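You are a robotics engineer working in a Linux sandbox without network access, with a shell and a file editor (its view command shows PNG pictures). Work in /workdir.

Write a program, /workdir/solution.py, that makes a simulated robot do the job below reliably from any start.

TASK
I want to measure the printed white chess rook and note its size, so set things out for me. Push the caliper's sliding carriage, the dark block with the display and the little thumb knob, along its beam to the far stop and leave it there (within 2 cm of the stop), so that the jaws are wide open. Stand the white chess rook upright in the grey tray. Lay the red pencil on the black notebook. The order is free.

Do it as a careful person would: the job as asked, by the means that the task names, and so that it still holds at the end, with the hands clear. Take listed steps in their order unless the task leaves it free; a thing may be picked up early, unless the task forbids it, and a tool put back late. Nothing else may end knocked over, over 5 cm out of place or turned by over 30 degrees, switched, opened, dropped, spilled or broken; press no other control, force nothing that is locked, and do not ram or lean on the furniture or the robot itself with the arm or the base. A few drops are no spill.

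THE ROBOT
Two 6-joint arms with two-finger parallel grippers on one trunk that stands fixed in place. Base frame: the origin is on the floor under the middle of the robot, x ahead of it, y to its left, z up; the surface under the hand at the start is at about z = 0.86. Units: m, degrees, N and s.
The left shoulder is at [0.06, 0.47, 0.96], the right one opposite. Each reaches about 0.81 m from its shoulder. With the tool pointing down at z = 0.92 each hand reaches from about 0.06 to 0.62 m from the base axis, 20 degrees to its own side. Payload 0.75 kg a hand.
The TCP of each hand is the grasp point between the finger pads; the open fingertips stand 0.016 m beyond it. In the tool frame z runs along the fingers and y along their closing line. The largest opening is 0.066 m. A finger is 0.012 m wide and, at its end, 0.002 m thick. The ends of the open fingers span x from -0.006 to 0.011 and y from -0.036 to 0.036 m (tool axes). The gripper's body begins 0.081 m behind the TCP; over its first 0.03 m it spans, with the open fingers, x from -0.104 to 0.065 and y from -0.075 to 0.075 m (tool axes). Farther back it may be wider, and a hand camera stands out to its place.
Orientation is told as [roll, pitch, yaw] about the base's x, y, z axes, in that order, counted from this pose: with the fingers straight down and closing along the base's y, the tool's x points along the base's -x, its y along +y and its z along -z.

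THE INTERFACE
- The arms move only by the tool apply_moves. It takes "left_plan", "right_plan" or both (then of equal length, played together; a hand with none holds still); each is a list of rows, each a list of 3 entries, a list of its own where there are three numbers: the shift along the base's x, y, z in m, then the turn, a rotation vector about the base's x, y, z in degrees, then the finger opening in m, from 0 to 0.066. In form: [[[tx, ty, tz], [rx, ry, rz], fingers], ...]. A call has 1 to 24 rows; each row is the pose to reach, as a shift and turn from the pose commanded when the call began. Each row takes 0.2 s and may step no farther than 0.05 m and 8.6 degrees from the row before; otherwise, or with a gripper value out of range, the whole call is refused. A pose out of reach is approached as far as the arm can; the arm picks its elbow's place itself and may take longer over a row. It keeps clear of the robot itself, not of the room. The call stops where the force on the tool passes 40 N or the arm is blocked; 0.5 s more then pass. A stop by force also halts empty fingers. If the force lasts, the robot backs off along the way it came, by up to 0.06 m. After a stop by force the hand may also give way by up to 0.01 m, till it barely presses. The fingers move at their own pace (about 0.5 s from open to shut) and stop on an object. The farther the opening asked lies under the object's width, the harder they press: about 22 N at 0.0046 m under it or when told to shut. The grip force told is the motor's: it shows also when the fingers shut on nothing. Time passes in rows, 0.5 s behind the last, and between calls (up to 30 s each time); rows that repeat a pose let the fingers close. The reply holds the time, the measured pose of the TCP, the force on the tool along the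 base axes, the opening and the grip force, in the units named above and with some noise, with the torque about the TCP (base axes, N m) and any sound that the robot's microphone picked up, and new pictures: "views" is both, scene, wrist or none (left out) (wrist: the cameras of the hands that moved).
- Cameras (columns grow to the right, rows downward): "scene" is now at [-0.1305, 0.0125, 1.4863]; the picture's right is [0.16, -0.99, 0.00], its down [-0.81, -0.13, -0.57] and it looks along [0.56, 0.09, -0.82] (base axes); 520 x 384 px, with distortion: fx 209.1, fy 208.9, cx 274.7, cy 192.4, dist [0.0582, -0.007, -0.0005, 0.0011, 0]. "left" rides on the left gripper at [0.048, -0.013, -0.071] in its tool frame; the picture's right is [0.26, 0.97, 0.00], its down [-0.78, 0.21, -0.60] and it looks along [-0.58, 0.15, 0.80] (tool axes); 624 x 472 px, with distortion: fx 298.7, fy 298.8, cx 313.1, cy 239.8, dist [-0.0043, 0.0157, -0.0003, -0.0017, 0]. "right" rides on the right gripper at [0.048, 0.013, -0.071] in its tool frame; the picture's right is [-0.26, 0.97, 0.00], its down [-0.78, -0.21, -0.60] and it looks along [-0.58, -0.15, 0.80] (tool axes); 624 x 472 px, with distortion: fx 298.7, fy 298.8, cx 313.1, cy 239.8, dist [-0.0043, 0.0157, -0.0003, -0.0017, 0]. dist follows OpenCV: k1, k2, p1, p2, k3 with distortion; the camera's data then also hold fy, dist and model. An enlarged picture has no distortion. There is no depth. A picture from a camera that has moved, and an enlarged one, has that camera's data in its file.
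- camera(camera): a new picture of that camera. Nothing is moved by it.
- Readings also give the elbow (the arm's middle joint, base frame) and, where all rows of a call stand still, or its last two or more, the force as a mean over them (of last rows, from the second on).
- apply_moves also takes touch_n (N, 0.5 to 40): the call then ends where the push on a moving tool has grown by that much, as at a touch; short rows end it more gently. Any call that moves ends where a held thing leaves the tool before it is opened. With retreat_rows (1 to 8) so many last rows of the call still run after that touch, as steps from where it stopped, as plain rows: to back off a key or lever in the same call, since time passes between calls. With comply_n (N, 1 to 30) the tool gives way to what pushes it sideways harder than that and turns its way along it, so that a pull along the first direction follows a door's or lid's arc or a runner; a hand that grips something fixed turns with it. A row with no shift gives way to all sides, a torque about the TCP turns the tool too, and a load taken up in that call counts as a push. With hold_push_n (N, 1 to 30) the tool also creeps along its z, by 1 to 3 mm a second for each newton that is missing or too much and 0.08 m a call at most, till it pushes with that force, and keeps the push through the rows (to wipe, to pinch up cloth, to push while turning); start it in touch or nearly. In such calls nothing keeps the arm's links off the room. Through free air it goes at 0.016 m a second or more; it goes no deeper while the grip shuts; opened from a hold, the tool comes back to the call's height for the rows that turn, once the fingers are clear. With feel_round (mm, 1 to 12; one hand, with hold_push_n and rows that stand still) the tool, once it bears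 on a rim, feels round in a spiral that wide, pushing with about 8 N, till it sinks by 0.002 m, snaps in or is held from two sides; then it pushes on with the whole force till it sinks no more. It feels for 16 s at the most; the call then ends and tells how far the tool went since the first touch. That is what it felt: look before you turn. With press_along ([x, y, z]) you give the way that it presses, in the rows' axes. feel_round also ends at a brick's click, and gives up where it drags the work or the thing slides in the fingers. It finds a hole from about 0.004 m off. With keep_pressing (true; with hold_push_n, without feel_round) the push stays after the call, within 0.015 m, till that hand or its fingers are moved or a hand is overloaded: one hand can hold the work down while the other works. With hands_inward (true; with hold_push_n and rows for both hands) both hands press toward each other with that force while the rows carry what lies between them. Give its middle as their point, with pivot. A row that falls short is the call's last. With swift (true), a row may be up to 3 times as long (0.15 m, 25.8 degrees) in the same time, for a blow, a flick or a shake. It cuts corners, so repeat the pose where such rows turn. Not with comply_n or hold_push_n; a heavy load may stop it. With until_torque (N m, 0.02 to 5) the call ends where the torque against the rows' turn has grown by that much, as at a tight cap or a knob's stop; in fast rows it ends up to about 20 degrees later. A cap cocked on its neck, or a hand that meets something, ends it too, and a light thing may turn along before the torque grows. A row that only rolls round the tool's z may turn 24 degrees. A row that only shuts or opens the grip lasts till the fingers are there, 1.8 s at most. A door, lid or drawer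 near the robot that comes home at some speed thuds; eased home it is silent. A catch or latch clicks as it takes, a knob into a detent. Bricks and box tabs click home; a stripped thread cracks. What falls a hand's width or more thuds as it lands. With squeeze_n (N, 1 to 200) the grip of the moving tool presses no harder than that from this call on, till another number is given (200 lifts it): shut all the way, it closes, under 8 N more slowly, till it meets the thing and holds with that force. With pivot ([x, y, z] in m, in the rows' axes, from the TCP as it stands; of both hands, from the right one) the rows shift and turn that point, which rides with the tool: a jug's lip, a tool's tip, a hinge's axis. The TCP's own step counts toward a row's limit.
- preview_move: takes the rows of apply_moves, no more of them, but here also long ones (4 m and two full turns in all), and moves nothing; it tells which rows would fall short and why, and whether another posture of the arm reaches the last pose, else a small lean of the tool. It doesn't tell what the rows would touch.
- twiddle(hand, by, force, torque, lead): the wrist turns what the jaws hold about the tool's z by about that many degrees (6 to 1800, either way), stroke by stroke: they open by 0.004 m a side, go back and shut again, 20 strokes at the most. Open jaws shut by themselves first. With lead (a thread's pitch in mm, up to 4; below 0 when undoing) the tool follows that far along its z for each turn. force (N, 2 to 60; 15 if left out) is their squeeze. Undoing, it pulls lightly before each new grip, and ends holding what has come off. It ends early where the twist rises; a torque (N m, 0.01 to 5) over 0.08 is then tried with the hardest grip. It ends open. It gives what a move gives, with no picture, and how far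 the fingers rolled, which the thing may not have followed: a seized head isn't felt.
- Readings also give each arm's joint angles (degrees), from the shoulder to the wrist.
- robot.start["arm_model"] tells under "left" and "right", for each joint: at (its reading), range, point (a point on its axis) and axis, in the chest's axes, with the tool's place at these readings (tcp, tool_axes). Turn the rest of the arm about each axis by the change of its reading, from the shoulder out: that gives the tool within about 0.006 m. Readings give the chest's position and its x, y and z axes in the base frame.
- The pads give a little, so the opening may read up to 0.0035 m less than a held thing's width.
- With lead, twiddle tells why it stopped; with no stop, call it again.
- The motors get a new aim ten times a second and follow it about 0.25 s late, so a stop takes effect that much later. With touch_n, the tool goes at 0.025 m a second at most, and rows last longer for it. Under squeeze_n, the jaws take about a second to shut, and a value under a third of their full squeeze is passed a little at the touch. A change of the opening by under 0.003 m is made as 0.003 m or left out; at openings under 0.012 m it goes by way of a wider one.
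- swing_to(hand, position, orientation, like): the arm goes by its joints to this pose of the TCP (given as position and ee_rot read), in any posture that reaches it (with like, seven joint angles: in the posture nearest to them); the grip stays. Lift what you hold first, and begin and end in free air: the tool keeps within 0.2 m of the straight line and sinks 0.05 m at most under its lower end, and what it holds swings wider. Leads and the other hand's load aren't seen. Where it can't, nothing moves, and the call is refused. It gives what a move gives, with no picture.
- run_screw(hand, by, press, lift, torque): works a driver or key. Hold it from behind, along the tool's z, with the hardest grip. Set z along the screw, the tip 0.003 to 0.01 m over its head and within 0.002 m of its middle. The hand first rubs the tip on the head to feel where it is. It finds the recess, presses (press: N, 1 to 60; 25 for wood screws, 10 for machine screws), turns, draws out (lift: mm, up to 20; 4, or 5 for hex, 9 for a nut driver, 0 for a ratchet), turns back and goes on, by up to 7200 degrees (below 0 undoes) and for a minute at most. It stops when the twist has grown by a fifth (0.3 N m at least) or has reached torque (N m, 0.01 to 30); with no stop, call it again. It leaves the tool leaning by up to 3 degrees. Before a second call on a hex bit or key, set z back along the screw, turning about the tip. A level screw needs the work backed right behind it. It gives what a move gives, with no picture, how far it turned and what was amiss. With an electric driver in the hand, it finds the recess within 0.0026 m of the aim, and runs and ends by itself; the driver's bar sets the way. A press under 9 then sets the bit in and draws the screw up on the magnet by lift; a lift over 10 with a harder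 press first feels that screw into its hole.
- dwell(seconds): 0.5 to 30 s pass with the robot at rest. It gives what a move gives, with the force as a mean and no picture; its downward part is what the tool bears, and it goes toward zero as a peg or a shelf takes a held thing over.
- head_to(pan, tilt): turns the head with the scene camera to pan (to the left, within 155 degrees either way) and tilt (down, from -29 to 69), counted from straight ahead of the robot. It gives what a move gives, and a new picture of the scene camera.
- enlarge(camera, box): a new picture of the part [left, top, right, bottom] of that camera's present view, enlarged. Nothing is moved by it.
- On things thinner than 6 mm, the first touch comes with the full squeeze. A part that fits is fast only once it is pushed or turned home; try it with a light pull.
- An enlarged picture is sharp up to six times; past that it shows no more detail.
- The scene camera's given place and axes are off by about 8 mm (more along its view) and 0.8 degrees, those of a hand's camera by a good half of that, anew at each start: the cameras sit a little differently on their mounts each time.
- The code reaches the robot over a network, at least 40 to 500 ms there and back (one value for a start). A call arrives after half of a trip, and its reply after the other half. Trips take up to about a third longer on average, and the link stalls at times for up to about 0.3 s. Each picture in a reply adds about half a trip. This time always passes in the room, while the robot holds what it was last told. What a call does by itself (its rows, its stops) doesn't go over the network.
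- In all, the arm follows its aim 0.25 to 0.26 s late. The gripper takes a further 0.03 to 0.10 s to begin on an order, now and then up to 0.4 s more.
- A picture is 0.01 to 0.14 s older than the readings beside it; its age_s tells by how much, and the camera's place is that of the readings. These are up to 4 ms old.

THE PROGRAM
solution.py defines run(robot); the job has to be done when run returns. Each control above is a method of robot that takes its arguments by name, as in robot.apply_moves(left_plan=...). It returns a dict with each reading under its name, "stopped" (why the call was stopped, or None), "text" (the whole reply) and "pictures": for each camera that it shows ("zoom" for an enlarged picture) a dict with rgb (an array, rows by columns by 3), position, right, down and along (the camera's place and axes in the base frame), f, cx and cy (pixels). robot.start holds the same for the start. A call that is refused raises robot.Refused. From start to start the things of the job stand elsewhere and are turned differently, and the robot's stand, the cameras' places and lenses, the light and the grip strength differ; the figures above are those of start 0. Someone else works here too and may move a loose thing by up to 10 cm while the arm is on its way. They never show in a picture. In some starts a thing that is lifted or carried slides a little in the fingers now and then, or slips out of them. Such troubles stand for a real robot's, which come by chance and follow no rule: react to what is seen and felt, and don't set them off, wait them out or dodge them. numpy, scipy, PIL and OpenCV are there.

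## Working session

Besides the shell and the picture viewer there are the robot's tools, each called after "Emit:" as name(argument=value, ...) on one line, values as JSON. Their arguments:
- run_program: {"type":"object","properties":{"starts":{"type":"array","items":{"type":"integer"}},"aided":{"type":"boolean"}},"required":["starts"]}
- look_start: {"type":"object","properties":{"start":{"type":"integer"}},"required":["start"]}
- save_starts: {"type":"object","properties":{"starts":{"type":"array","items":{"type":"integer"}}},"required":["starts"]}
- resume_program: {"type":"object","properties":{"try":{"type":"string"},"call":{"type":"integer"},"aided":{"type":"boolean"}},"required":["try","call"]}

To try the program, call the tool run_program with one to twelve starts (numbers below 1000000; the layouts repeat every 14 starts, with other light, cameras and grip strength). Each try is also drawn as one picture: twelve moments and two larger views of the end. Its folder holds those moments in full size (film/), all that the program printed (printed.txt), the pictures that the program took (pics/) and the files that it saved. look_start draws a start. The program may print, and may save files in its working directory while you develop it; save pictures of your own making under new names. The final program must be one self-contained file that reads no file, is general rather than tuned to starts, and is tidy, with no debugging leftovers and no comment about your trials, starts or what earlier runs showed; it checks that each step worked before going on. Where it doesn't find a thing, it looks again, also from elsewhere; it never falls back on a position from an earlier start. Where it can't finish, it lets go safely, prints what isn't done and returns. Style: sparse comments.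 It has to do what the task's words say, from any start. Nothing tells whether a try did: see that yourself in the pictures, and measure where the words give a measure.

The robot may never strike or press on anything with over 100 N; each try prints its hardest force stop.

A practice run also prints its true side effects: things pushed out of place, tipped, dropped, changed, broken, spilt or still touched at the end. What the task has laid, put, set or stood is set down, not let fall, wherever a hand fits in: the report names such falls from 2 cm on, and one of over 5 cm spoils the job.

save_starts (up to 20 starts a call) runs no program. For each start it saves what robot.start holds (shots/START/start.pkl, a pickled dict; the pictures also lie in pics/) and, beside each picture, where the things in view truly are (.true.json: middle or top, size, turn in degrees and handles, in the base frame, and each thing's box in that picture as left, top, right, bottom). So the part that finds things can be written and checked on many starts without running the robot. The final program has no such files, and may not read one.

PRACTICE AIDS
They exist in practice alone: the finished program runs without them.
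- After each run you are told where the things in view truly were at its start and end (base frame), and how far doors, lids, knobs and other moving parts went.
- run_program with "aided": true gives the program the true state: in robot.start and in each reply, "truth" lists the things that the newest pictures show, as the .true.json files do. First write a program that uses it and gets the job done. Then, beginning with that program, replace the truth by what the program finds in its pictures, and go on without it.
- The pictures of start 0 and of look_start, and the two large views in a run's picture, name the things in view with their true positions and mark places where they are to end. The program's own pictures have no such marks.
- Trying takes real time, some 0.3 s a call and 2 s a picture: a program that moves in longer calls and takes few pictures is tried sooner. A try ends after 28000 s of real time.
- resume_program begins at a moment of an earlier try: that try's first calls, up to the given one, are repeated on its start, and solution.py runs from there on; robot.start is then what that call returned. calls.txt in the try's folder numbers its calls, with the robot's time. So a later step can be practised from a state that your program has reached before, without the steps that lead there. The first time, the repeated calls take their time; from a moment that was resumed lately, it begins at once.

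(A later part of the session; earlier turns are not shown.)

```bash
cd /workdir && cat src/a_core.py src/c_shapes.py
```

```text
"""Opens the caliper, stands the white rook in the grey tray, lays the red pencil on the notebook."""
import itertools
from functools import partial

import cv2
import numpy as np
from scipy import ndimage, optimize
from scipy.spatial.transform import Rotation

TABLE = 0.86
UP = np.array([0.0, 0.0, 1.0])
TOOL_DOWN = np.diag([-1.0, 1.0, -1.0])
TIP = 0.016  # fingertips beyond the TCP
PAD = np.array([0.003, 0.0, 0.001])  # middle of the finger pads, in the tool frame
LENS = np.array([0.048, 0.0, -0.071])
WIDE, ROOK_OPENING, SIDE_OPENING, PENCIL_OPENING = 0.066, 0.052, 0.044, 0.03
SHOULDER = {"left": np.array([0.06, 0.47, 0.96]), "right": np.array([0.06, -0.47, 0.96])}
UPPER_ARM, FOREARM, HAND = 0.306, 0.300, 0.200
PARK = {"left": np.array([0.20, 0.60, 1.15, 0, 0, 0]), "right": np.array([0.20, -0.60, 1.15, 0, 0, 0])}


class Trouble(Exception):
    """A step did not work; the job is looked at afresh."""


# ---------------------------------------------------------------- geometry
# A pose is [x, y, z, roll, pitch, yaw] of the TCP, in m and degrees; a place is (position, rotation matrix).

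def wrap(angle, period=360.0):
    return (angle + period / 2) % period - period / 2


def heading(angle):
    return np.array([np.cos(np.radians(angle)), np.sin(np.radians(angle)), 0.0])


def bearing(v):
    return np.degrees(np.arctan2(v[1], v[0]))


def unit(v):
    return v / np.maximum(np.linalg.norm(v, axis=-1, keepdims=True), 1e-12)


def euler(angles):
    return Rotation.from_euler("xyz", angles, degrees=True).as_matrix()


def axes(pose):
    return euler(pose[3:]) @ TOOL_DOWN


def shifted(pose, d):
    return np.r_[pose[:3] + d, pose[3:]]


def backed(pose, distance):
    return shifted(pose, -distance * axes(pose)[:, 2])


def upright(xy, yaw, z=TABLE):
    return np.r_[xy[:2], z], euler([0, 0, yaw])


def lying(xy, yaw, z=TABLE):
    """The place of the rook on its side, with its middle over xy and its head toward yaw."""
    return np.r_[xy[:2], z + 0.0175] - 0.025 * heading(yaw), euler([0, 95.3, yaw])


def stands(place):
    return place[1][2, 2] > 0.9


def yaw_of(place):
    return bearing(place[1][:, 0])


def world(place, points):
    return place[0] + np.asarray(points) @ place[1].T


def local(place, points):
    return (points - place[0]) @ place[1]


def compose(frame, place):
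    return world(frame, place[0]), frame[1] @ place[1]


def relative(frame, place):
    return local(frame, place[0]), frame[1].T @ place[1]


def posture(side, pose):
    """Shoulder-to-wrist distance, wrist bend, forearm roll and hand roll for a pose."""
    tool = axes(pose)
    w = pose[:3] - HAND * tool[:, 2] - SHOULDER[side]
    span = np.linalg.norm(w)
    out = unit(w * [1, 1, 0])
    cos = (span ** 2 + FOREARM ** 2 - UPPER_ARM ** 2) / (2 * span * FOREARM)
    slope = np.arcsin(w[2] / span) - np.arccos(min(cos, 1.0))
    forearm = np.cos(slope) * out + np.sin(slope) * UP
    level, hinge = np.cross(UP, out), unit(np.cross(forearm, tool[:, 2]))
    bend = np.arccos(np.clip(forearm @ tool[:, 2], -1, 1))
    twist = np.arctan2(np.cross(level, hinge) @ forearm, level @ hinge)
    roll = np.arctan2(np.cross(hinge, tool[:, 1]) @ tool[:, 2], hinge @ tool[:, 1])
    return (span, *np.degrees([bend, twist, roll]))


def strain(side, pose):
    """0 for an easy pose, rising toward the arm's limits, infinite beyond them."""
    span, bend, twist, roll = posture(side, pose)
    if not 0.22 < span < 0.598 or not 12 < bend < 120 or abs(twist) > 120 or abs(roll) > 160:
        return np.inf
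    return (max(0, span - 0.565) / 0.025) ** 2 + (max(0, 28 - bend) / 12) ** 2 + (twist / 90) ** 2 + (roll / 200) ** 2


def unwound(side, pose):
    """The same pose with its yaw counted the way that the wrist reaches it."""
    near = bearing(pose[:3] - SHOULDER[side]) - posture(side, pose)[3]
    return np.r_[pose[:5], near + wrap(pose[5] - near)]


def way(side, start, end, speed):
    """Poses 0.2 s apart on a straight way, eased at both ends; the hand's lean changes by the shortest turn."""
    ends = [unwound(side, pose) for pose in (start, end)]
    a, b = (np.r_[p[:3], Rotation.from_matrix(euler(p[3:]) @ euler([0, 0, -p[5]])).as_rotvec(degrees=True), p[5]] for p in ends)
    rows = max(np.linalg.norm((b - a)[:3]) / (0.2 * speed), (np.linalg.norm((b - a)[3:6]) + abs(b[6] - a[6])) / 6.5)
    t = np.linspace(0, 1, int(1.25 * rows) + 2)[1:, None]
    p = a + (t - 0.25 * np.sin(2 * np.pi * t) / (2 * np.pi)) * (b - a)
    turns = Rotation.from_rotvec(p[:, 3:6], degrees=True) * Rotation.from_euler("z", p[:, 6:], degrees=True)
    return list(np.c_[p[:, :3], turns.as_euler("xyz", degrees=True)])


# ---------------------------------------------------------------- cameras

class View:
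    """A picture with its camera."""

    def __init__(self, picture):
        self.rgb = np.ascontiguousarray(picture["rgb"], np.uint8)
        self.origin = np.array(picture["position"], float)
        u, _, vt = np.linalg.svd(np.array([picture[k] for k in ("right", "down", "along")], float).T)
        self.axes = u @ vt
        self.f = np.array([picture["f"], picture.get("fy") or picture["f"]], float)
        self.centre = np.array([picture["cx"], picture["cy"]], float)
        dist = picture.get("dist")
        self.dist = np.zeros(5) if dist is None else np.array(dist, float)
        self.size = np.array(self.rgb.shape[1::-1])

    def project(self, points):
        c = (np.asarray(points, float) - self.origin) @ self.axes
        depth = np.maximum(c[..., 2], 1e-3)
        x, y = np.clip(c[..., 0] / depth, -2, 2), np.clip(c[..., 1] / depth, -2, 2)
        k1, k2, p1, p2, k3 = self.dist
        r2 = x * x + y * y
        radial = 1 + r2 * (k1 + r2 * (k2 + r2 * k3))
        u = x * radial + 2 * p1 * x * y + p2 * (r2 + 2 * x * x)
        v = y * radial + p1 * (r2 + 2 * y * y) + 2 * p2 * x * y
        return np.stack([u, v], -1) * self.f + self.centre

    def ray(self, pixels):
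        pixels = np.asarray(pixels, float)
        flat = cv2.undistortPoints(((pixels - self.centre) / self.f).reshape(-1, 1, 2), np.eye(3), self.dist)
        flat = flat.reshape(pixels.shape)
        return unit(np.concatenate([flat, np.ones_like(flat[..., :1])], -1) @ self.axes.T)

    def at_height(self, pixels, z):
        d = self.ray(pixels)
        return self.origin + d * ((z - self.origin[2]) / np.minimum(d[..., 2:], -1e-3))

    def contains(self, pixels, margin=1):
        return ((pixels >= margin) & (pixels <= self.size - 1 - margin)).all(-1)


# ---------------------------------------------------------------- shapes
# Each shape has its origin under its middle.

def stroke(corners, step, closed=False):
    """Points and tangents along a polyline, as rows of six."""
    corners = np.array(corners, float)
    rows = []
    for a, b in zip(corners, np.roll(corners, -1, 0) if closed else corners[1:]):
        n = max(1, round(np.linalg.norm(b - a) / step))
        rows += [np.r_[a + (b - a) * (i + 0.5) / n, unit(b - a)] for i in range(n)]
    return np.array(rows)


def rectangle(x0, x1, y0, y1, z, step):
    return stroke([(x0, y0, z), (x1, y0, z), (x1, y1, z), (x0, y1, z)], step, closed=True)


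def circle(radius, z, count):
    a = np.linspace(0, 2 * np.pi, count, endpoint=False)
    return np.c_[radius * np.cos(a), radius * np.sin(a), np.full(count, z), -np.sin(a), np.cos(a), np.zeros(count)]


def in_box(p, x0, x1, y0, y1, z0, z1, skin=0.0004):
    return ((p > np.array([x0, y0, z0]) + skin) & (p < np.array([x1, y1, z1]) - skin)).all(-1)


class Shape:
    extent = 0.06
    creases = np.zeros((0, 6))

    def solid(self, p):
        return np.zeros(p.shape[:-1], bool)

    def limbs(self, eye):
        """Lines that show only where they are the silhouette."""
        return np.zeros((0, 6))

    def hidden(self, lines, eye, way=1):
        steps = way * np.r_[0.001, np.arange(0.002, self.extent, 0.002)][:, None, None]
        return self.solid(lines[:, :3] + steps * unit(eye - lines[:, :3])).any(0)

    def outline(self, view, place):
        """The lines that this camera would see, in the shape's own frame."""
        eye = (view.origin - place[0]) @ place[1]
        limbs = self.limbs(eye)
        lines = np.vstack([self.creases, limbs[~self.hidden(limbs, eye, -1)]])
        return lines[~self.hidden(lines, eye)]

    def cover(self, view, place):
        """The pixels that the shape may hide."""
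        (a, b), mask = self.half + 0.003, np.zeros(view.rgb.shape[:2], np.uint8)
        box = itertools.product(np.linspace(-a, a, 12), (-b, b), (0, self.height))
        pixels = view.project(world(place, list(box)))
        return cv2.fillConvexPoly(mask, cv2.convexHull(pixels.astype(np.int32)), 1) > 0


class Rook(Shape):
    profile = np.array([(0, 0.017), (0.0052, 0.0171), (0.0079, 0.0164), (0.0114, 0.0121), (0.0364, 0.009),
                        (0.0397, 0.0131), (0.048, 0.0131)])
    merlon = (0.0064, 0.0125, -0.0027, 0.0027, 0.048, 0.054)
    half, height, head = np.array([0.017, 0.017]), 0.054, np.array([0, 0, 0.044])

    def __init__(self, merlons=True):
        self.turns = [euler([0, 0, a]) for a in range(0, 360, 72)] if merlons else []
        top = rectangle(*self.merlon[:4], self.height, 0.003)
        self.creases = np.vstack([self.creases] + [np.c_[top[:, :3] @ t.T, top[:, 3:] @ t.T] for t in self.turns])

    def solid(self, p):
        radius = np.interp(p[..., 2], *self.profile.T, left=0, right=0)
        inside = np.hypot(p[..., 0], p[..., 1]) < radius - 0.0004
        for turn in self.turns:
            inside |= in_box(p @ turn, *self.merlon)
        return inside

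    def limbs(self, eye):
        lines = [circle(r, z, 40) for z, r in self.profile[[0, -2] if self.turns else [0, -2, -1]]]
        far, toward = np.hypot(eye[0], eye[1]), np.arctan2(eye[1], eye[0])
        for z in np.arange(0.001, 0.048, 0.0012):
            r = np.interp(z, *self.profile.T)
            slope = (np.interp(z + 0.0005, *self.profile.T) - np.interp(z - 0.0005, *self.profile.T)) / 0.001
            cos = (r + slope * (eye[2] - z)) / max(far, 1e-6)
            if abs(cos) < 1:
                for a in (toward + np.arccos(cos), toward - np.arccos(cos)):
                    out = np.array([np.cos(a), np.sin(a), 0])
                    across = np.cross(unit(out - slope * UP), unit(eye - r * out - z * UP))
                    lines.append([np.r_[r * out + z * UP, across]])
        return np.vstack(lines)


class Tray(Shape):
    extent = 0.15
    half, wall, floor, height = np.array([0.060, 0.045]), 0.003, 0.004, 0.028

    def __init__(self):
        (a, b), w = self.half, self.wall
        self.creases = np.vstack([self.sides(a, b, self.height), self.sides(a - w, b - w, self.height),
                                  self.sides(a, b, 0.001), self.sides(a - w, b - w, self.floor)[::2]])

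    @staticmethod
    def sides(a, b, z):
        lines = rectangle(-a, a, -b, b, z, 0.005)
        return lines[(np.abs(lines[:, :2]) < [a - 0.005, b - 0.005]).any(1)]

    def solid(self, p):
        (a, b), w = self.half, self.wall
        return in_box(p, -a, a, -b, b, 0, self.height) & ~in_box(p, w - a, a - w, w - b, b - w, self.floor, 1, -0.0004)

    def screen(self, view, place, xy):
        """The pixels in which the near walls hide a thing at xy, if that is inside the tray."""
        mask = np.zeros(view.rgb.shape[:2], np.uint8)
        corners, eye = self.half * np.array([(1, 1), (-1, 1), (-1, -1), (1, -1)]), local(place, view.origin)[:2]
        if (np.abs(local(place, np.r_[xy[:2], TABLE])[:2]) < self.half).all():
            for a, b in zip(corners, np.roll(corners, 1, 0)):
                if (eye - a) @ (a + b) > 0:
                    wall = world(place, [(*a, 0), (*a, self.height + 0.002), (*b, self.height + 0.002), (*b, 0)])
                    cv2.fillConvexPoly(mask, view.project(wall).astype(np.int32), 1)
        return mask > 0


class Pencil(Shape):
    half, height, paint = np.array([0.086, 0.004]), 0.008, np.array([0.069, 0.004])


class Notebook(Shape):
    extent = 0.02
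    half, height = np.array([0.105, 0.075]), 0.0125

    def __init__(self):
        a, b = self.half
        self.creases = rectangle(-a, a, -b, b, self.height, 0.006)


class Caliper(Shape):
    """Origin under the middle of the beam, x toward the far stop, jaws toward -y."""
    extent = 0.03
    half, travel, height = np.array([0.105, 0.012]), 0.12, 0.0145

    def __init__(self, slid):
        self.slid, c, z = slid, slid - 0.065, 0.004
        self.top = np.array([c, 0, self.height])
        self.block = (c - 0.0245, c + 0.0245, -0.012, 0.012, 0.0, self.height)
        jaw = [(c - 0.026, -0.013, z), (c - 0.026, -0.048, z), (c - 0.016, -0.048, z), (c - 0.016, -0.013, z)]
        beam = [(c + 0.025, -0.008, z), (0.104, -0.008, z), (0.104, 0.008, z), (c + 0.025, 0.008, z)]
        head = [(c - 0.025, 0.008, z), (-0.105, 0.008, z), (-0.105, -0.048, z), (-0.091, -0.048, z),
                (-0.091, -0.008, z), (c - 0.025, -0.008, z)]
        self.creases = np.vstack([rectangle(*self.block[:4], self.height, 0.003),
                                  rectangle(c - 0.017, c + 0.012, -0.0058, 0.0058, self.height, 0.002),
                                  stroke(jaw, 0.004), stroke(beam, 0.004), stroke(head, 0.0035)])

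    def solid(self, p):
        return in_box(p, *self.block)


class Fingers(Shape):
    """The fingertips' outline in the tool frame."""
    extent = 0.002
    corners = np.array([(0.016, 0.0114, -0.014), (0.0087, 0.001, TIP), (-0.0006, 0.0003, TIP), (-0.0094, 0.0021, -0.019)])

    def __init__(self, opening):
        self.opening = opening
        self.creases = np.vstack([stroke(self.finger(self.corners, side), 0.001) for side in (-1, 1)])

    def finger(self, points, side):
        return (np.array(points) + [0, self.opening / 2, 0]) * [1, side, 1]

    def cover(self, view, place):
        """The pixels that the fingers hide."""
        rim = np.vstack([(0.02, 0.08, -0.028), (0.02, 0.016, -0.028), self.corners, (-0.021, 0.003, -0.064),
                         (0.0, 0.06, -0.07)])
        mask = np.zeros(view.rgb.shape[:2], np.uint8)
        for side in (-1, 1):
            pixels = view.project(world(place, self.finger(rim, side)))
            cv2.fillPoly(mask, [np.round(pixels).astype(np.int32)], 1)
        return cv2.dilate(mask, np.ones((9, 9), np.uint8)) > 0


ROOK, PLAIN_ROOK, TRAY, PENCIL, NOTEBOOK = Rook(), Rook(merlons=False), Tray(), Pencil(), Notebook()
```

```bash
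cd /workdir && cat src/e_fit.py src/g_find.py
```

```text
# ---------------------------------------------------------------- fitting shapes to pictures

class Edges:
    """Oriented colour edges of a view; `blind` marks pixels that tell nothing."""
    BINS = 12

    def __init__(self, view, blind=None, unseen=0.12):
        self.view, self.unseen = view, unseen
        self.blind = np.zeros(view.rgb.shape[:2], bool) if blind is None else blind
        r, g, b = np.moveaxis(view.rgb.astype(np.float32), -1, 0)
        self.colour = np.dstack([(r + g + b) / 3, 0.9 * (r - b), 0.9 * (r - g)])
        self.level = cv2.GaussianBlur(self.colour[..., 0], (0, 0), 5) + 30
        self.fine = self.tensor(1.0)
        self.cache = {}

    def tensor(self, sigma):
        smooth = cv2.GaussianBlur(self.colour, (0, 0), sigma)
        gx, gy = (cv2.Sobel(smooth, cv2.CV_32F, *d) / (8 * self.level[..., None]) for d in ((1, 0), (0, 1)))
        return np.dstack([(gx * gx).sum(-1), (gx * gy).sum(-1), (gy * gy).sum(-1)])

    @staticmethod
    def response(tensor, normals, floor):
        """How strongly an edge runs across the normal: its energy, and a score from 0 to 1."""
        nx, ny = normals[..., 0], normals[..., 1]
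        across = tensor[..., 0] * nx * nx + 2 * tensor[..., 1] * nx * ny + tensor[..., 2] * ny * ny
        total = tensor[..., 0] + tensor[..., 2]
        return across, np.maximum(4 * across - 3 * total, 0) / (total + floor ** 2)

    def oriented(self, sigma):
        if sigma not in self.cache:
            tensor = self.tensor(sigma)
            maps = [self.response(tensor, heading(180 * k / self.BINS).astype(np.float32), 0.028 / sigma)[1]
                    for k in range(self.BINS)]
            self.cache[sigma] = np.pad(np.where(self.blind, np.float32(0.25), maps), ((0, 0), (1, 1), (1, 1)),
                                       constant_values=0.25)
        return self.cache[sigma]

    @classmethod
    def bins(cls, normals):
        return np.round(np.arctan2(normals[..., 1], normals[..., 0]) / np.pi * cls.BINS).astype(int) % cls.BINS

    def trace(self, lines, place):
        points = world(place, lines[:, :3])
        pixels = self.view.project(points)
        way = unit(self.view.project(points + 0.0005 * lines[:, 3:] @ place[1].T) - pixels)
        return pixels, np.c_[-way[:, 1], way[:, 0]]

    def usable(self, pixels):
        u, v = np.clip(np.round(pixels), 0, self.view.size - 1).astype(int).T
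        return self.view.contains(pixels, 3) & ~self.blind[v, u]

    def profiles(self, pixels, normals, offsets):
        at = (pixels[:, None] + offsets[:, None] * normals[:, None]).astype(np.float32)
        tensor = cv2.remap(self.fine, at[..., 0], at[..., 1], cv2.INTER_LINEAR)
        return self.response(tensor, normals[:, None], 0.02)

    def score(self, shape, place):
        """The share of the outline that lies on edges, discounted where little of it is in sight."""
        lines = shape.outline(self.view, place)
        pixels, normals = self.trace(lines, place)
        ok = self.usable(pixels)
        if ok.sum() < 12:
            return 0.0
        weights = 1 - (unit(lines[:, :3] - local(place, self.view.origin)) * lines[:, 3:]).sum(1) ** 2
        hits = self.profiles(pixels[ok], normals[ok], np.zeros(1))[1][:, 0]
        return float(hits @ weights[ok] / (weights @ np.where(ok, 1, self.unseen)))

    def refine(self, shape, place, spread, reaches=(6, 4, 3, 2, 2)):
        """Draws the outline onto the nearest edges; spread is the leeway in x, y, z and about them."""
        pivot = place[1] @ shape.outline(self.view, place)[:, :3].mean(0)

        def moved(x):
            turn = Rotation.from_rotvec(x[3:] * spread[3:], degrees=True).as_matrix()
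            return place[0] + x[:3] * spread[:3] + pivot - turn @ pivot, turn @ place[1]

        x = np.zeros(6)
        for reach in reaches:
            lines = shape.outline(self.view, moved(x))
            pixels, normals = self.trace(lines, moved(x))
            ok = self.usable(pixels)
            if ok.sum() < 12:
                break
            lines, pixels, normals = lines[ok], pixels[ok], normals[ok]
            offsets = np.arange(-reach, reach + 0.01, 0.25)
            energy, hits = self.profiles(pixels, normals, offsets)
            best = np.argmax(np.abs(energy) ** 0.3 * hits * np.exp(-0.5 * (offsets / reach) ** 2), 1)
            gaps, trust = offsets[best], hits[np.arange(len(best)), best]
            slopes = np.array([((self.trace(lines, moved(x + d))[0] - pixels) * normals).sum(1) / 0.01
                               for d in 0.01 * np.eye(6)]).T
            step = np.zeros(6)
            for _ in range(5):
                weights = 0.2 * trust / (1 + ((gaps - slopes @ step) / (0.35 * reach)) ** 2)
                step = np.linalg.solve(slopes.T * weights @ slopes + np.eye(6), slopes.T * weights @ gaps - x)
            x = x + step
        return moved(x)

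    def locate(self, shape, guesses, radius, spread, sigma=2.0, keep=4, level=None):
        """Slides each guess up to `radius` metres over the picture; gives the best (score, place) near that level."""
        view, maps, spread = self.view, self.oriented(sigma), np.array(spread, float)
        found = []
        for place in guesses:
            lines = shape.outline(view, place)
            if len(lines) < 12:
                continue
            middle = world(place, lines[:, :3].mean(0))
            distance = np.linalg.norm(middle - view.origin)
            pixels, normals = self.trace(lines, place)
            n = int(radius * view.f[0] / distance / sigma) + 1
            shifts = np.arange(-n, n + 1) * sigma
            u, v = (np.clip(np.round(pixels[:, k, None] + shifts + 1), 0, view.size[k] + 1).astype(int) for k in (0, 1))
            votes = maps[self.bins(normals)[:, None, None], v[:, :, None], u[:, None, :]].mean(0)
            row, column = np.unravel_index(votes.argmax(), votes.shape)
            pixel = view.project(middle) + shifts[[column, row]]
            position = place[0] + view.origin + distance * view.ray(pixel) - middle
            doubt = 0.0 if level is None else ((position[2] - level) / 0.08) ** 2
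            found.append((votes.max() - doubt, (position, place[1])))
        found.sort(key=lambda f: -f[0])
        reaches = sigma * np.array([3, 2, 1.5, 1.2, 1.0])
        places = [self.refine(shape, place, spread, reaches) for _, place in found[:keep]]
        return max(((self.score(shape, p), p) for p in places), key=lambda f: f[0], default=(0.0, guesses[0]))


# ---------------------------------------------------------------- finding things

def mosaic(pictures):
    """One view from several enlargements by the same camera."""
    f = max(p["f"] for p in pictures)
    centres = np.array([[p["cx"], p["cy"]] for p in pictures])
    scales = np.array([[f / p["f"]] for p in pictures])
    centre = (centres * scales).max(0)
    size = (centre + (np.array([p["rgb"].shape[1::-1] for p in pictures]) - centres) * scales).max(0).astype(int)
    rgb = np.zeros((size[1], size[0], 3), np.uint8)
    for p, k, shift in zip(pictures, scales[:, 0], centre - centres * scales):
        cv2.warpAffine(np.ascontiguousarray(p["rgb"], np.uint8), np.c_[k * np.eye(2), shift], rgb.shape[1::-1], rgb,
                       cv2.INTER_LINEAR, cv2.BORDER_TRANSPARENT)
    return View(dict(pictures[0], rgb=rgb, f=f, fy=f, cx=centre[0], cy=centre[1]))


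def ramp(value, low, high):
    return np.clip((value - low) / (high - low), 0, 1).astype(np.float32)


class Colours:
    """How grey, white and red each pixel is, judged against the wood in the same picture."""

    def __init__(self, view):
        r, g, b = np.moveaxis(np.log(cv2.GaussianBlur(view.rgb.astype(np.float32), (0, 0), 0.7) + 12), -1, 0)
        light, warm, tint = (r + g + b) / 3, r - b, 0.6 * r - g + 0.4 * b
        wood = (warm > 0.2) & (warm < 0.8) & (np.abs(tint) < 0.12) & (light > 4.3)
        usual = [np.median(h[wood]) for h in (light, warm, tint)] if wood.mean() > 0.02 else (5.2, 0.45, 0.0)
        light, warm, tint = light - usual[0], warm - usual[1], tint - usual[2]
        self.grey = ramp(warm, -0.14, -0.28) * ramp(warm, -0.85, -0.65) * ramp(np.abs(tint), 0.22, 0.12)
        self.white = self.grey * ramp(light, -0.2, 0.1)
        self.red = ramp(tint, 0.07, 0.22) * ramp(r - b, -0.1, 0.1) * ramp(g - b, 0.55, 0.35)
        self.foreign = (np.abs(warm - 0.03) > 0.18) | (np.abs(tint) > 0.1)


class Grid:
    """Cells on the bench, onto which pictures are drawn as if seen from above."""

    def __init__(self, low, high, cell):
        self.low, self.cell = np.array(low[:2], float), cell
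        self.xy = np.stack(np.meshgrid(*(np.arange(low[k], high[k], cell) for k in (0, 1)), indexing="ij"), -1)

    def draw(self, view, image, z, unknown=np.nan):
        at = view.project(np.dstack([self.xy, np.full(self.xy.shape[:2], z)])).astype(np.float32)
        return cv2.remap(image.astype(np.float32), at[..., 0], at[..., 1], cv2.INTER_LINEAR, borderValue=unknown)

    def value(self, layer, points):
        cells = np.moveaxis((points[..., :2] - self.low) / self.cell, -1, 0)
        return ndimage.map_coordinates(layer, cells, order=1, mode="nearest")

    @staticmethod
    def within(offsets, yaw, half):
        return (np.abs(offsets @ euler([0, 0, yaw])[:2, :2]) <= half).all(-1)

    def offsets(self, half):
        n = int(np.hypot(*half) / self.cell) + 2
        return np.stack(np.meshgrid(*[np.arange(-n, n + 1) * self.cell] * 2, indexing="ij"), -1)

    @staticmethod
    def mean(layer, window):
        return cv2.filter2D(layer, -1, (window / window.sum()).astype(np.float32))

    def peaks(self, scores, yaws, apart, count):
        """The best (score, xy, yaw) in layers of scores, one layer a yaw."""
        best, turn, found = np.max(scores, 0), np.argmax(scores, 0), []
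        for _ in range(count):
            at = np.unravel_index(best.argmax(), best.shape)
            found.append((float(best[at]), self.xy[at], yaws[turn[at]]))
            best[self.within(self.xy - self.xy[at], yaws[turn[at]], apart)] = -1
        return found

    def bars(self, evidence, half, gap, rim, step, count):
        """The rectangles that best stand out from their surroundings, as (score, xy, yaw)."""
        offsets, yaws, scores = self.offsets(half + gap + rim), np.arange(0, 180, step), []
        for yaw in yaws:
            outer = self.within(offsets, yaw, half + gap + rim) & ~self.within(offsets, yaw, half + gap)
            scores.append(self.mean(evidence, self.within(offsets, yaw, half)) - self.mean(evidence, outer))
        return self.peaks(scores, yaws, np.maximum(half, 0.02), count)


def find_pencil(edges, grid, z):
    """The straight red bar of the pencil's size, which may bear a white gleam, as (score, place)."""
    colours = Colours(edges.view)
    red, white = (grid.draw(edges.view, np.where(edges.blind, np.nan, c), z + PENCIL.height / 2)
                  for c in (colours.red, colours.white))
    paint = np.maximum(red, 0.7 * white * (ndimage.maximum_filter(np.nan_to_num(red), int(0.03 / grid.cell)) > 0.4))
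    score, xy, yaw = grid.bars(np.nan_to_num(paint, nan=0.15), PENCIL.paint, 0.0, 0.009, 3, 1)[0]
    weight = np.nan_to_num(paint) * grid.within(grid.xy - xy, yaw, PENCIL.paint + [0, 0.005])
    if weight.sum() * grid.cell ** 2 < 1e-4:
        return 0.0, upright(xy, yaw, z)
    points, weight = grid.xy[weight > 0], weight[weight > 0]
    mean = np.average(points, 0, weight)
    way = np.linalg.eigh(np.cov(points.T, aweights=weight))[1][:, 1]
    return score, upright(mean + way * ((xy - mean) @ way), bearing(way), z)


def centre_pencil(edges, place):
    """The place shifted along the pencil to fit the end of its paint that is nearer the camera, if in sight."""
    way = np.sign(local(place, edges.view.origin)[0])
    along = way * np.arange(PENCIL.paint[0] - 0.045, PENCIL.paint[0] + 0.04, 0.001)
    pixels = edges.view.project(world(place, [(x, y, PENCIL.height / 2) for x in along for y in (-0.003, 0, 0.003)]))
    u, v = np.clip(np.round(pixels), 0, edges.view.size - 1).astype(int).T
    red = np.where(edges.usable(pixels), Colours(edges.view).red[v, u], np.nan).reshape(-1, 3).max(1)
    drops = np.nan_to_num([red[k - 16:k].mean() - red[k:k + 6].mean() for k in range(16, len(red) - 6)])
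    note("end", round(drops.max(), 2), round(along[16 + drops.argmax()] - way * PENCIL.paint[0], 3))
    if drops.max() < 0.4:
        return None
    return world(place, [along[16 + drops.argmax()] - way * PENCIL.paint[0], 0, 0]), place[1]


def find_caliper(edges, places, slides, radius, spread, sigma):
    """Fits the beam and the carriage's position on it, as (score, place, caliper)."""
    fits = [(*edges.locate(c, places, radius, spread, sigma, keep=1), c) for c in map(Caliper, slides)]
    _, place, caliper = max(fits, key=lambda f: f[0])
    for step in (0.002, 0.0007):
        options = [Caliper(s) for s in np.clip(caliper.slid + step * np.arange(-5, 6), 0, Caliper.travel)]
        places = [[(place[0] - k * (c.slid - caliper.slid) * place[1][:, 0], place[1]) for k in (0, 1)] for c in options]
        place, caliper = max(((p, c) for c, pair in zip(options, places) for p in pair),
                             key=lambda f: edges.score(f[1], f[0]))
        place = edges.refine(caliper, place, np.array(spread), (3, 2, 2))
    return edges.score(caliper, place), place, caliper


def varied(place, eye, depths, turns):
    """Guesses round a place: nearer and farther from the eye, and turned about the vertical."""
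    return [(place[0] + d * unit(place[0] - eye), euler([0, 0, t]) @ place[1]) for d in depths for t in turns]


class Survey:
    """What the pictures show of the bench; things that they don't show are None."""
    LOW, HIGH = (0.13, -0.46), (0.78, 0.68)
    LEEWAY = [0.015, 0.015, 0.015, 1, 1, 8]

    def __init__(self, edges, zoom):
        self.grid = Grid(self.LOW, self.HIGH, 0.003)
        self.notebook = self.tray = self.caliper = self.slid = self.pencil = self.rook = None
        self.search(edges, zoom)
        self.skyline = self.find_heights()

    @property
    def complete(self):
        return all((self.notebook, self.tray, self.caliper, self.pencil, self.rook))

    def search(self, edges, zoom):
        """Looks in this view for what is still missing."""
        self.edges, self.view, self.colours = edges, edges.view, Colours(edges.view)
        self.notebook = self.notebook or self.find_box(NOTEBOOK, 0.66)
        self.tray = self.tray or self.find_box(TRAY, 0.7)
        if not self.caliper:
            self.caliper, self.slid = self.find_caliper()
        self.pencil = self.pencil or self.find_pencil()
        self.rook = self.rook or self.find_rook(zoom) or self.find_fallen_rook(zoom)

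    def onto(self, place, z):
        return self.view.at_height(self.view.project(place[0]), z), place[1]

    def grounded(self, place, height=0.0):
        """The place moved along the line of sight till it is this high over what the thing rests on."""
        for below, half, z in ((self.notebook, NOTEBOOK.half, NOTEBOOK.height), (self.tray, TRAY.half, TRAY.floor)):
            raised = self.onto(place, TABLE + z + height)
            if below and (np.abs(local(below, raised[0])[:2]) < half).all():
                return raised
        return self.onto(place, TABLE + height)

    def rims(self, shape, count):
        """The grey rectangles of the shape's size with the clearest four edges, as (score, xy, yaw)."""
        grid, z, yaws = self.grid, TABLE + shape.height, np.arange(0, 180, 5)
        points = np.dstack([grid.xy, np.full(grid.xy.shape[:2], z)])
        pixels, maps, lines = self.view.project(points), self.edges.oriented(1.5), {}
        u, v = np.moveaxis(np.clip(np.round(pixels + 1), 0, self.view.size + 1).astype(int), -1, 0)
        for yaw in yaws:
            way = self.view.project(points + 0.001 * heading(yaw)) - pixels
            lines[yaw] = maps[Edges.bins(np.stack([-way[..., 1], way[..., 0]], -1)), v, u]
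        grey, offsets, scores = grid.draw(self.view, self.colours.grey, z, 0.0), grid.offsets(shape.half), []
        for yaw in yaws:
            score = 0.1 + grid.mean(grey, grid.within(offsets, yaw, shape.half))
            for turn in range(4):
                length, distance = np.roll(shape.half, turn)
                side = grid.within(offsets - distance * heading(yaw + 90 * turn + 90)[:2], yaw + 90 * turn, (length, 0.002))
                score = score * (0.1 + grid.mean(lines[(yaw + 90 * turn) % 180], side))
            scores.append(score)
        return grid.peaks(scores, yaws, (0.02, 0.02), count)

    def find_box(self, shape, least):
        for first, xy, yaw in self.rims(shape, 6):
            guesses = varied(upright(xy, yaw), self.view.origin, (-0.03, 0, 0.03), [0, 3, -3])
            score, place = self.edges.locate(shape, guesses, 0.012, self.LEEWAY, 1.5, keep=3)
            note(type(shape).__name__[0], round(first, 2), round(score, 2))
            if score > least:
                return self.onto(place, TABLE)
        return None

    def find_caliper(self):
        grey = self.grid.draw(self.view, np.where(self.edges.blind, 0.4, self.colours.grey), TABLE + 0.004, 0.4)
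        fits = [(fill, *find_caliper(self.edges, [upright(xy, yaw + turn + d) for turn in (0, 180) for d in (-3, 0, 3)],
                                     np.linspace(0, Caliper.travel, 9), 0.03, self.LEEWAY, 1.5))
                for fill, xy, yaw in self.grid.bars(grey, np.array([0.1, 0.009]), 0.004, 0.012, 5, 3)]
        note("Caliper", [(round(f[0], 2), round(f[1], 2)) for f in fits[:3]])
        fill, score, place, caliper = max(fits, key=lambda f: f[0] + 2 * f[1])
        return (self.onto(place, TABLE), caliper.slid) if score > 0.6 and fill > 0.55 else (None, None)

    def find_pencil(self):
        score, pencil = find_pencil(self.edges, Grid(self.LOW, self.HIGH, 0.002), TABLE)
        note("Pencil", round(score, 2))
        return self.grounded(pencil) if score > 0.48 else None

    def white_spots(self, height):
        white = self.grid.draw(self.view, self.colours.white * ~self.edges.blind, TABLE + height, 0.0)
        white = ndimage.gaussian_filter(white, 2.0)
        return self.grid.xy[(white == ndimage.maximum_filter(white, 9)) & (white > 0.1)]

    def find_rook(self, zoom):
        fits = [self.edges.locate(ROOK, [upright(xy, a) for a in range(0, 72, 12)], 0.015, self.LEEWAY, 1.0, keep=1)
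                for xy in self.white_spots(0.05)]
        for first, place in sorted(fits, key=lambda f: -f[0])[:4]:
            close = zoom(place[0] + 0.025 * UP)
            score, place = close.locate(ROOK, varied(place, close.view.origin, [0], range(0, 72, 8)), 0.01, self.LEEWAY)
            note("Rook", round(first, 2), round(score, 2))
            if score > 0.6:
                return self.grounded(place)
        return None

    def find_fallen_rook(self, zoom):
        white = self.grid.draw(self.view, self.colours.white * ~self.edges.blind, TABLE + 0.024, 0.0)
        fits = []
        for fill, xy, _ in self.grid.bars(white, np.array([0.024, 0.007]), 0.011, 0.009, 15, 5):
            close = zoom(np.r_[xy, TABLE + 0.02])
            if self.tray:
                close.blind |= TRAY.screen(close.view, self.tray, xy)
            score, place = close.locate(PLAIN_ROOK, [lying(xy, a) for a in range(0, 360, 10)], 0.022, self.LEEWAY, 3.0, 6)
            note("Fallen", round(fill, 2), round(score, 2), xy.round(3))
            fits.append((score + 0.3 * fill, place))
        score, place = max(fits, key=lambda f: f[0])
        return self.grounded(place, 0.0175) if score > 0.84 else None

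    def find_heights(self):
        """How tall something may be at each cell, for all that this view tells."""
        foreign = ndimage.binary_fill_holes(ndimage.binary_closing(self.colours.foreign, iterations=2))
        layers = [self.grid.draw(self.view, foreign, TABLE + z, 0.0) > 0.5 for z in np.arange(0.004, 0.1, 0.004)]
        off_bench = np.cumprod(layers[0] | (self.grid.draw(self.view, self.edges.blind, TABLE, 1.0) > 0), 0)
        return 0.004 * np.cumprod(layers, 0).sum(0) * (1 - off_bench)

    def relief(self, but_rook=False):
        """The heights, with those of the known things put right."""
        heights = self.skyline.copy()

        def fill(place, half, height, centre=(0, 0, 0)):
            if place:
                heights[self.grid.within(self.grid.xy - world(place, centre)[:2], yaw_of(place), half)] = height

        if self.rook and stands(self.rook):
            fill(self.rook, ROOK.half + 0.006, 0.0)
        else:
            fill(self.rook, (0.036, 0.025), 0.0, (0, 0, 0.027))
        fill(self.notebook, NOTEBOOK.half + 0.015, NOTEBOOK.height)
        fill(self.caliper, Caliper.half + 0.006, Caliper.height)
        fill(self.tray, TRAY.half + 0.012, 0.0)
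        fill(self.tray, TRAY.half + 0.003, TRAY.height)
        fill(self.tray, TRAY.half - 0.006, TRAY.floor)
        if not but_rook:
            fill(self.rook, ROOK.half + 0.006, ROOK.height, (0, 0, 0.027))
        return heights
```

```bash
cd /workdir && cat src/m_arm.py src/n_plan.py
```

```text
# ---------------------------------------------------------------- arms

class Link:
    """The robot, with its latest readings."""

    def __init__(self, robot):
        self.robot, self.state = robot, robot.start

    def call(self, name, **arguments):
        try:
            reply = getattr(self.robot, name)(**arguments)
        except self.robot.Refused as refusal:
            raise Trouble(f"{name} was refused: {refusal}") from None
        if "left_position" in reply:
            self.state = reply
        return reply


class Arm:
    LEEWAY = [0.012, 0.012, 0.012, 3, 3, 8]

    def __init__(self, link, side):
        self.link, self.side = link, side
        self.opening = WIDE
        self.lens, self.lens_score = LENS + [0, -0.013 if side == "left" else 0.013, 0], 0.55
        self.look()

    def read(self, name):
        return self.link.state[f"{self.side}_{name}"]

    @property
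    def pose(self):
        return np.r_[self.read("position"), self.read("ee_rot")]

    @property
    def frame(self):
        return self.pose[:3], axes(self.pose)

    def calibrate(self, view):
        """Finds from the open fingertips where the camera really sits on the hand."""
        if self.read("grip_width") > WIDE - 0.003 and self.lens_score < 0.88:
            guesses = varied(self.frame, view.origin, np.arange(-0.012, 0.0121, 0.002), [0])
            score, place = Edges(view).locate(Fingers(self.read("grip_width")), guesses, 0.012, [0.005] * 3 + [0] * 3)
            if score > self.lens_score:
                self.lens, self.lens_score = local(place, view.origin), score

    def look(self, held=None, unseen=0.12):
        """The hand camera's edges, less the fingers and the held (shape, place in the tool frame)."""
        view = View(self.link.call("camera", camera=self.side)["pictures"][self.side])
        self.calibrate(view)
        view.origin = world(self.frame, self.lens)
        blind = Fingers(self.read("grip_width")).cover(view, self.frame)
        if held:
            blind |= held[0].cover(view, compose(self.frame, held[1]))
        return Edges(view, blind, unseen)

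    def spot(self, shape, place, radius, turns=(-3, 0, 3), held=None):
        """Looks for the shape within `radius` of where it is expected, as (score, place)."""
        small = shape.half[0] < 0.03
        edges, level = self.look(held, 0.6 if small else 0.12), place[0][2]
        eye, sigma = edges.view.origin, 2.0 if small else 3.0
        guesses = varied(place, eye, np.linspace(-0.5, 0.5, 7 if radius > 0.025 else 3) * radius, turns)
        first = edges.locate(shape, guesses, radius, self.LEEWAY, sigma, 6, level)
        second = edges.locate(shape, varied(first[1], eye, (-0.006, 0, 0.006), (-2, 0, 2)), 0.005, self.LEEWAY)
        score, found = max(first, second, key=lambda f: f[0])
        note("spot", type(shape).__name__, round(score, 2), ((found[0] - place[0]) * 1000).round())
        return score * (abs(found[0][2] - level) < 0.04), found

    def levelled(self, place):
        """The place without the part of its error that comes from the hand's unread tilt."""
        turn = Rotation.align_vectors([UP], [place[1][:, 2]])[0].as_matrix()
        return self.pose[:3] + turn @ (place[0] - self.pose[:3]), turn @ place[1]

    def play(self, start, poses, **options):
        rows = [[[float(v) for v in p[:3] - start[:3]],
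                 [float(v) for v in Rotation.from_matrix(axes(p) @ axes(start).T).as_rotvec(degrees=True)],
                 float(self.opening)] for p in poses]
        reply = self.link.call("apply_moves", **{f"{self.side}_plan": rows}, **options)
        if reply["stopped"]:
            raise Trouble(f"the {self.side} arm was stopped: {reply['stopped']}")

    def move(self, *targets, speed=0.18):
        """Straight lines through the targets, each eased at both ends."""
        path = [self.pose]
        for target in targets:
            path += way(self.side, path[-1], target, speed)
        path.append(path[-1])
        for i in range(0, len(path) - 1, 24):
            self.play(path[i], path[i + 1:i + 25])

    def settle(self, target, tolerance=0.002, speed=0.08, tries=6):
        """Moves to the target and takes up what the joints' friction leaves over."""
        for _ in range(tries):
            off = target - self.pose
            if np.linalg.norm(off[:3]) < tolerance and np.abs(wrap(off[3:])).max() < 1.2 + 200 * tolerance:
                break
            self.move(target, speed=speed)

    def fingers(self, opening):
        self.opening = opening
        self.play(self.pose, [self.pose] * 4)

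    def ease(self):
        """Takes the push off; the joints' friction keeps the hand where it is."""
        self.play(self.pose, [shifted(self.pose, 0.005 * UP)])

    def rise(self, height):
        self.settle(shifted(self.pose, height * UP), 0.006)

    def press(self, force, shift=(0, 0, 0), rows=6):
        """Pushes down with this force, which stays on, while moving by `shift`."""
        here = self.pose
        self.play(here, [shifted(here, np.array(shift) * (k + 1) / rows) for k in range(rows)],
                  hold_push_n=force, press_along=[0, 0, -1], keep_pressing=True)

    def touch_down(self, expected, leeway):
        """Sinks gently till the hand bears on something within `leeway` of the expected height."""
        force = 3
        for _ in range(12):
            before = self.pose[2]
            self.press(force)
            note("touch", force, round((self.pose[2] - expected) * 1000, 1), self.read("ft_force")[2])
            if self.pose[2] < expected - leeway:
                raise Trouble("nothing bears the hand where it should")
            if before - self.pose[2] < 0.0012:
                if self.pose[2] < expected + leeway:
                    return
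                force += 2
                if force > 7:
                    break
        raise Trouble("something is in the way under the hand")

    def holds(self, width):
        return self.opening == 0 and abs(self.read("grip_width") - width) < 0.002 + 0.3 * width

    def let_go(self):
        """Lowers whatever is still in the fingers till it bears on something, and opens them."""
        if self.opening == 0 and self.read("grip_width") > 0.003:
            for _ in range(20):
                before = self.pose[2]
                self.press(5)
                if before - self.pose[2] < 0.0012:
                    break
            self.ease()
            self.fingers(min(WIDE, self.read("grip_width") + 0.02))

    def park(self):
        self.let_go()
        here, park = self.pose, PARK[self.side]
        if np.linalg.norm(here[:3] - park[:3]) > 0.03:
            out = shifted(backed(here, 0.035), 0.025 * UP)
            inward = unit((SHOULDER[self.side] - here[:3]) * [1, 1, 0]) * 0.04 * (posture(self.side, out)[0] > 0.54)
            self.move(shifted(here, 0.015 * UP), out, shifted(out, inward + max(0.02, TABLE + 0.14 - out[2]) * UP), speed=0.1)
            self.opening = WIDE
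            self.move(park)


# ---------------------------------------------------------------- choosing poses

def facing(angles, point, distance, sight):
    """The pose with these angles whose camera has the point at this distance along `sight` (tool axes)."""
    pose = np.r_[point, angles]
    return shifted(pose, -axes(pose) @ (LENS + distance * unit(np.array(sight))))


def lookout(side, point, distance, like):
    """An easy pose well over the bench, turned about as `like`, that has the point in view."""
    options = []
    for pitch, turn, more in itertools.product(range(-50, 1, 5), range(-180, 180, 15), np.arange(0, 0.1, 0.015)):
        pose = facing((0, pitch, like[5] + turn), point, distance + more, (-0.36, 0, 1))
        if pose[2] > TABLE + 0.1:
            options.append((strain(side, pose) + ((pitch - np.clip(like[4], -35, 0)) / 30) ** 2 + (turn / 90) ** 2
                            + (more / 0.06) ** 2, pose))
    return cheapest(options, "a look")[1]


def cheapest(options, purpose):
    best = min(options, key=lambda option: option[0], default=(np.inf,))
    if not np.isfinite(best[0]):
        raise Trouble(f"no pose in reach for {purpose}")
    return best


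def gripper_points(opening):
    """Points on the hand's outside, in the tool frame."""
    sections = np.array([(TIP, -0.003, 0.009, 0.003), (-0.014, -0.01, 0.016, 0.012), (-0.03, -0.014, 0.02, 0.02),
                         (-0.045, -0.018, 0.023, 0.04), (-0.07, -0.024, 0.028, 0.04)])
    fingers = [(np.interp(-z, -sections[:, 0], sections[:, k]),
                side * (opening / 2 + t * np.interp(-z, -sections[:, 0], sections[:, 3])), z)
               for z in np.arange(TIP, -0.07, -0.008) for k in (1, 2) for t in (0, 0.5, 1) for side in (-1, 1)]
    body = itertools.product(np.linspace(-0.104, 0.065, 12), np.linspace(-0.075, 0.075, 11), (-0.081, -0.11))
    camera = itertools.product((0.035, 0.05, 0.065), (-0.03, -0.015, 0, 0.015, 0.03), (-0.064, -0.075))
    return np.array([*fingers, *body, *camera])


class Room:
    """The free space over the bench, and the (hand, pose) pairs that have been tried in it."""

    def __init__(self, survey, tried, but_rook=False):
        self.grid, self.tried = survey.grid, tried
        self.heights = ndimage.maximum_filter(survey.relief(but_rook), 5)

    def cost(self, side, pose, points):
        """How hard the pose and the way up from it are for the arm, and how near the hand comes to things."""
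        effort = max(strain(side, pose), strain(side, shifted(pose, 0.055 * UP)))
        if not np.isfinite(effort):
            return effort
        repeats = sum(hand == side and np.linalg.norm(old[:3] - pose[:3]) < 0.025 and np.abs(wrap(old - pose)[3:]).max() < 16
                      for hand, old in self.tried)
        p = world((pose[:3], axes(pose)), points)
        margin = np.minimum(0.015, 0.25 * (TIP - points[:, 2]))
        lack = TABLE + self.grid.value(self.heights, p) + margin - p[:, 2]
        return effort + 0.7 * repeats + (max(0, lack.max()) / 0.018) ** 2

    def tallest(self, a, b, width):
        """The greatest height within `width` of the way from a to b."""
        half = (np.linalg.norm((b - a)[:2]) / 2 + width, width)
        return self.heights[self.grid.within(self.grid.xy - (a + b)[:2] / 2, bearing(b - a), half)].max(initial=0)


def rook_grip(head, pitch, yaw):
    pose = np.r_[head, 0, pitch, yaw]
    return shifted(pose, -axes(pose) @ PAD)


def plan_rook(room, head, goal):
    """The hand, and its poses for taking the rook by the head and for standing it at the goal."""
    points, options = gripper_points(ROOK_OPENING), []
    for side, pitch in itertools.product(SHOULDER, range(0, -51, -5)):
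        cost, poses = ((pitch + 20) / 25) ** 2, []
        for at in (head, goal):
            grips = [rook_grip(at, pitch, bearing(at - SHOULDER[side]) + turn) for turn in range(-90, 91, 10)]
            costs = [room.cost(side, grip, points) for grip in grips]
            cost += min(costs)
            poses.append(grips[int(np.argmin(costs))])
        options.append((cost, side, *poses))
    return cheapest(options, "moving the rook")[1:]


def side_grip(place, pitch, spin):
    """The pose with the fingertips on the rook's head; pitch and spin count as if the rook stood."""
    angles = Rotation.from_matrix(place[1] @ euler([0, pitch, spin])).as_euler("xyz", degrees=True)
    pose = np.r_[world(place, ROOK.head), angles]
    return shifted(pose, -axes(pose) @ [PAD[0], 0, 0.008])


def plan_righting(room, rook, lift):
    """The hand, its (pitch, spin) on the fallen rook, and a pose that stands it on a free spot, or lays it handier."""
    points, options = gripper_points(SIDE_OPENING), []
    free = [np.array([x, y, TABLE]) for x in np.arange(0.29, 0.52, 0.045) for y in np.arange(-0.4, 0.4, 0.06)]
    free = [spot for spot in free if room.tallest(spot, spot, 0.045) < 0.006]
    for side in SHOULDER:
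        def cost(place, pitch, lean=0):
            return room.cost(side, side_grip(place, pitch, lean + 180 * (pitch > 0)), points) + (lean / 25) ** 2

        spots = sorted(free, key=lambda s: np.linalg.norm(s - rook[0]) + 2 * max(0.48, np.linalg.norm(s - SHOULDER[side])))[:9]
        laid = [lying(spot, yaw) for spot in spots for yaw in range(0, 360, 20)]
        laid = [(4 + 2 * min(cost(place, 57), cost(place, -64)), place) for place in laid]
        for pitch in [sign * p for sign in (1, -1) for p in (50, 57, 64, 80, 95, 110, 125)]:
            take, lean = min((cost(rook, pitch, lean), lean) for lean in range(-40, 41, 10))
            if not np.isfinite(take):
                continue
            ends = [(more, side_grip(place, pitch, 180 * (pitch > 0))) for more, place in laid if more < 8]
            for spot, slant, yaw in itertools.product(spots, (0, 6, 12) if abs(pitch) < 70 else (), range(0, 360, 20)):
                place = spot + ROOK.half[0] * np.sin(np.radians(slant)) * UP, euler([0, -slant * np.sign(pitch), yaw])
                ends.append(((slant / 10) ** 2, side_grip(place, pitch, 0)))
            options += [(take + more + room.cost(side, end, points) + (np.linalg.norm(end[:3] - rook[0]) / 0.25) ** 2,
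                         side, (pitch, lean + 180 * (pitch > 0)), end) for more, end in ends]
    for total, side, grip, end in sorted(options, key=lambda option: option[0])[:200]:
        start, over = (np.r_[pose[:2], rook[0][2] + lift, pose[3:]] for pose in (side_grip(rook, *grip), end))
        if total + max(strain(side, pose) for pose in way(side, start, over, 0.2)) < 30:
            note("righting", round(total, 1))
            return side, grip, end
    raise Trouble("no hand can take up the fallen rook")


def pencil_grip(place, roll, pitch, flip):
    """The pose with the jaws square to the pencil and the fingertips on what it lies on."""
    closing = euler([roll, pitch, 0])[:, 1]
    pose = np.r_[place[0], roll, pitch, yaw_of(place) + flip + 90 - bearing(closing)]
    pose = shifted(pose, -axes(pose) @ [PAD[0], 0, TIP - 0.004])
    tips = np.array([(x, 0, TIP) for x in (-0.003, 0.009)]) @ axes(pose).T
    pose[2] = place[0][2] - tips[:, 2].min()
    return pose


def plan_pencil(room, pencil, goal):
    """The hand, its lean, its turn on the pencil, and the pencil's turn on the goal."""
    points, options = gripper_points(PENCIL_OPENING), []
    for side, roll, pitch in itertools.product(SHOULDER, (0, -7, 7, -14, 14), range(-35, 21, 5)):
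        take = min((room.cost(side, pencil_grip(pencil, roll, pitch, flip), points), flip) for flip in (0, 180))
        lay = min((room.cost(side, pencil_grip(goal, roll, pitch, flip + turn), points), flip + turn)
                  for flip in (0, 180) for turn in (-25, 25))
        options.append((take[0] + lay[0] + (roll / 9) ** 2 + (pitch / 22) ** 2, side, (roll, pitch), take[1], lay[1]))
    return cheapest(options, "moving the pencil")[1:]


def carriage_pose(place, slid, pitch):
    """The pose with the fingertips on the carriage's top."""
    pose = np.r_[world(place, Caliper(slid).top), 0, pitch, yaw_of(place)]
    return shifted(pose, -axes(pose) @ [PAD[0], 0, TIP])


def plan_caliper(room, place):
    points = gripper_points(0.008)
    options = [(sum(room.cost(side, carriage_pose(place, slid, pitch), points) for slid in (0, Caliper.travel))
                + (pitch / 10) ** 2, side, pitch) for side in SHOULDER for pitch in range(-30, 21, 10)]
    return cheapest(options, "the caliper")[1:]
```

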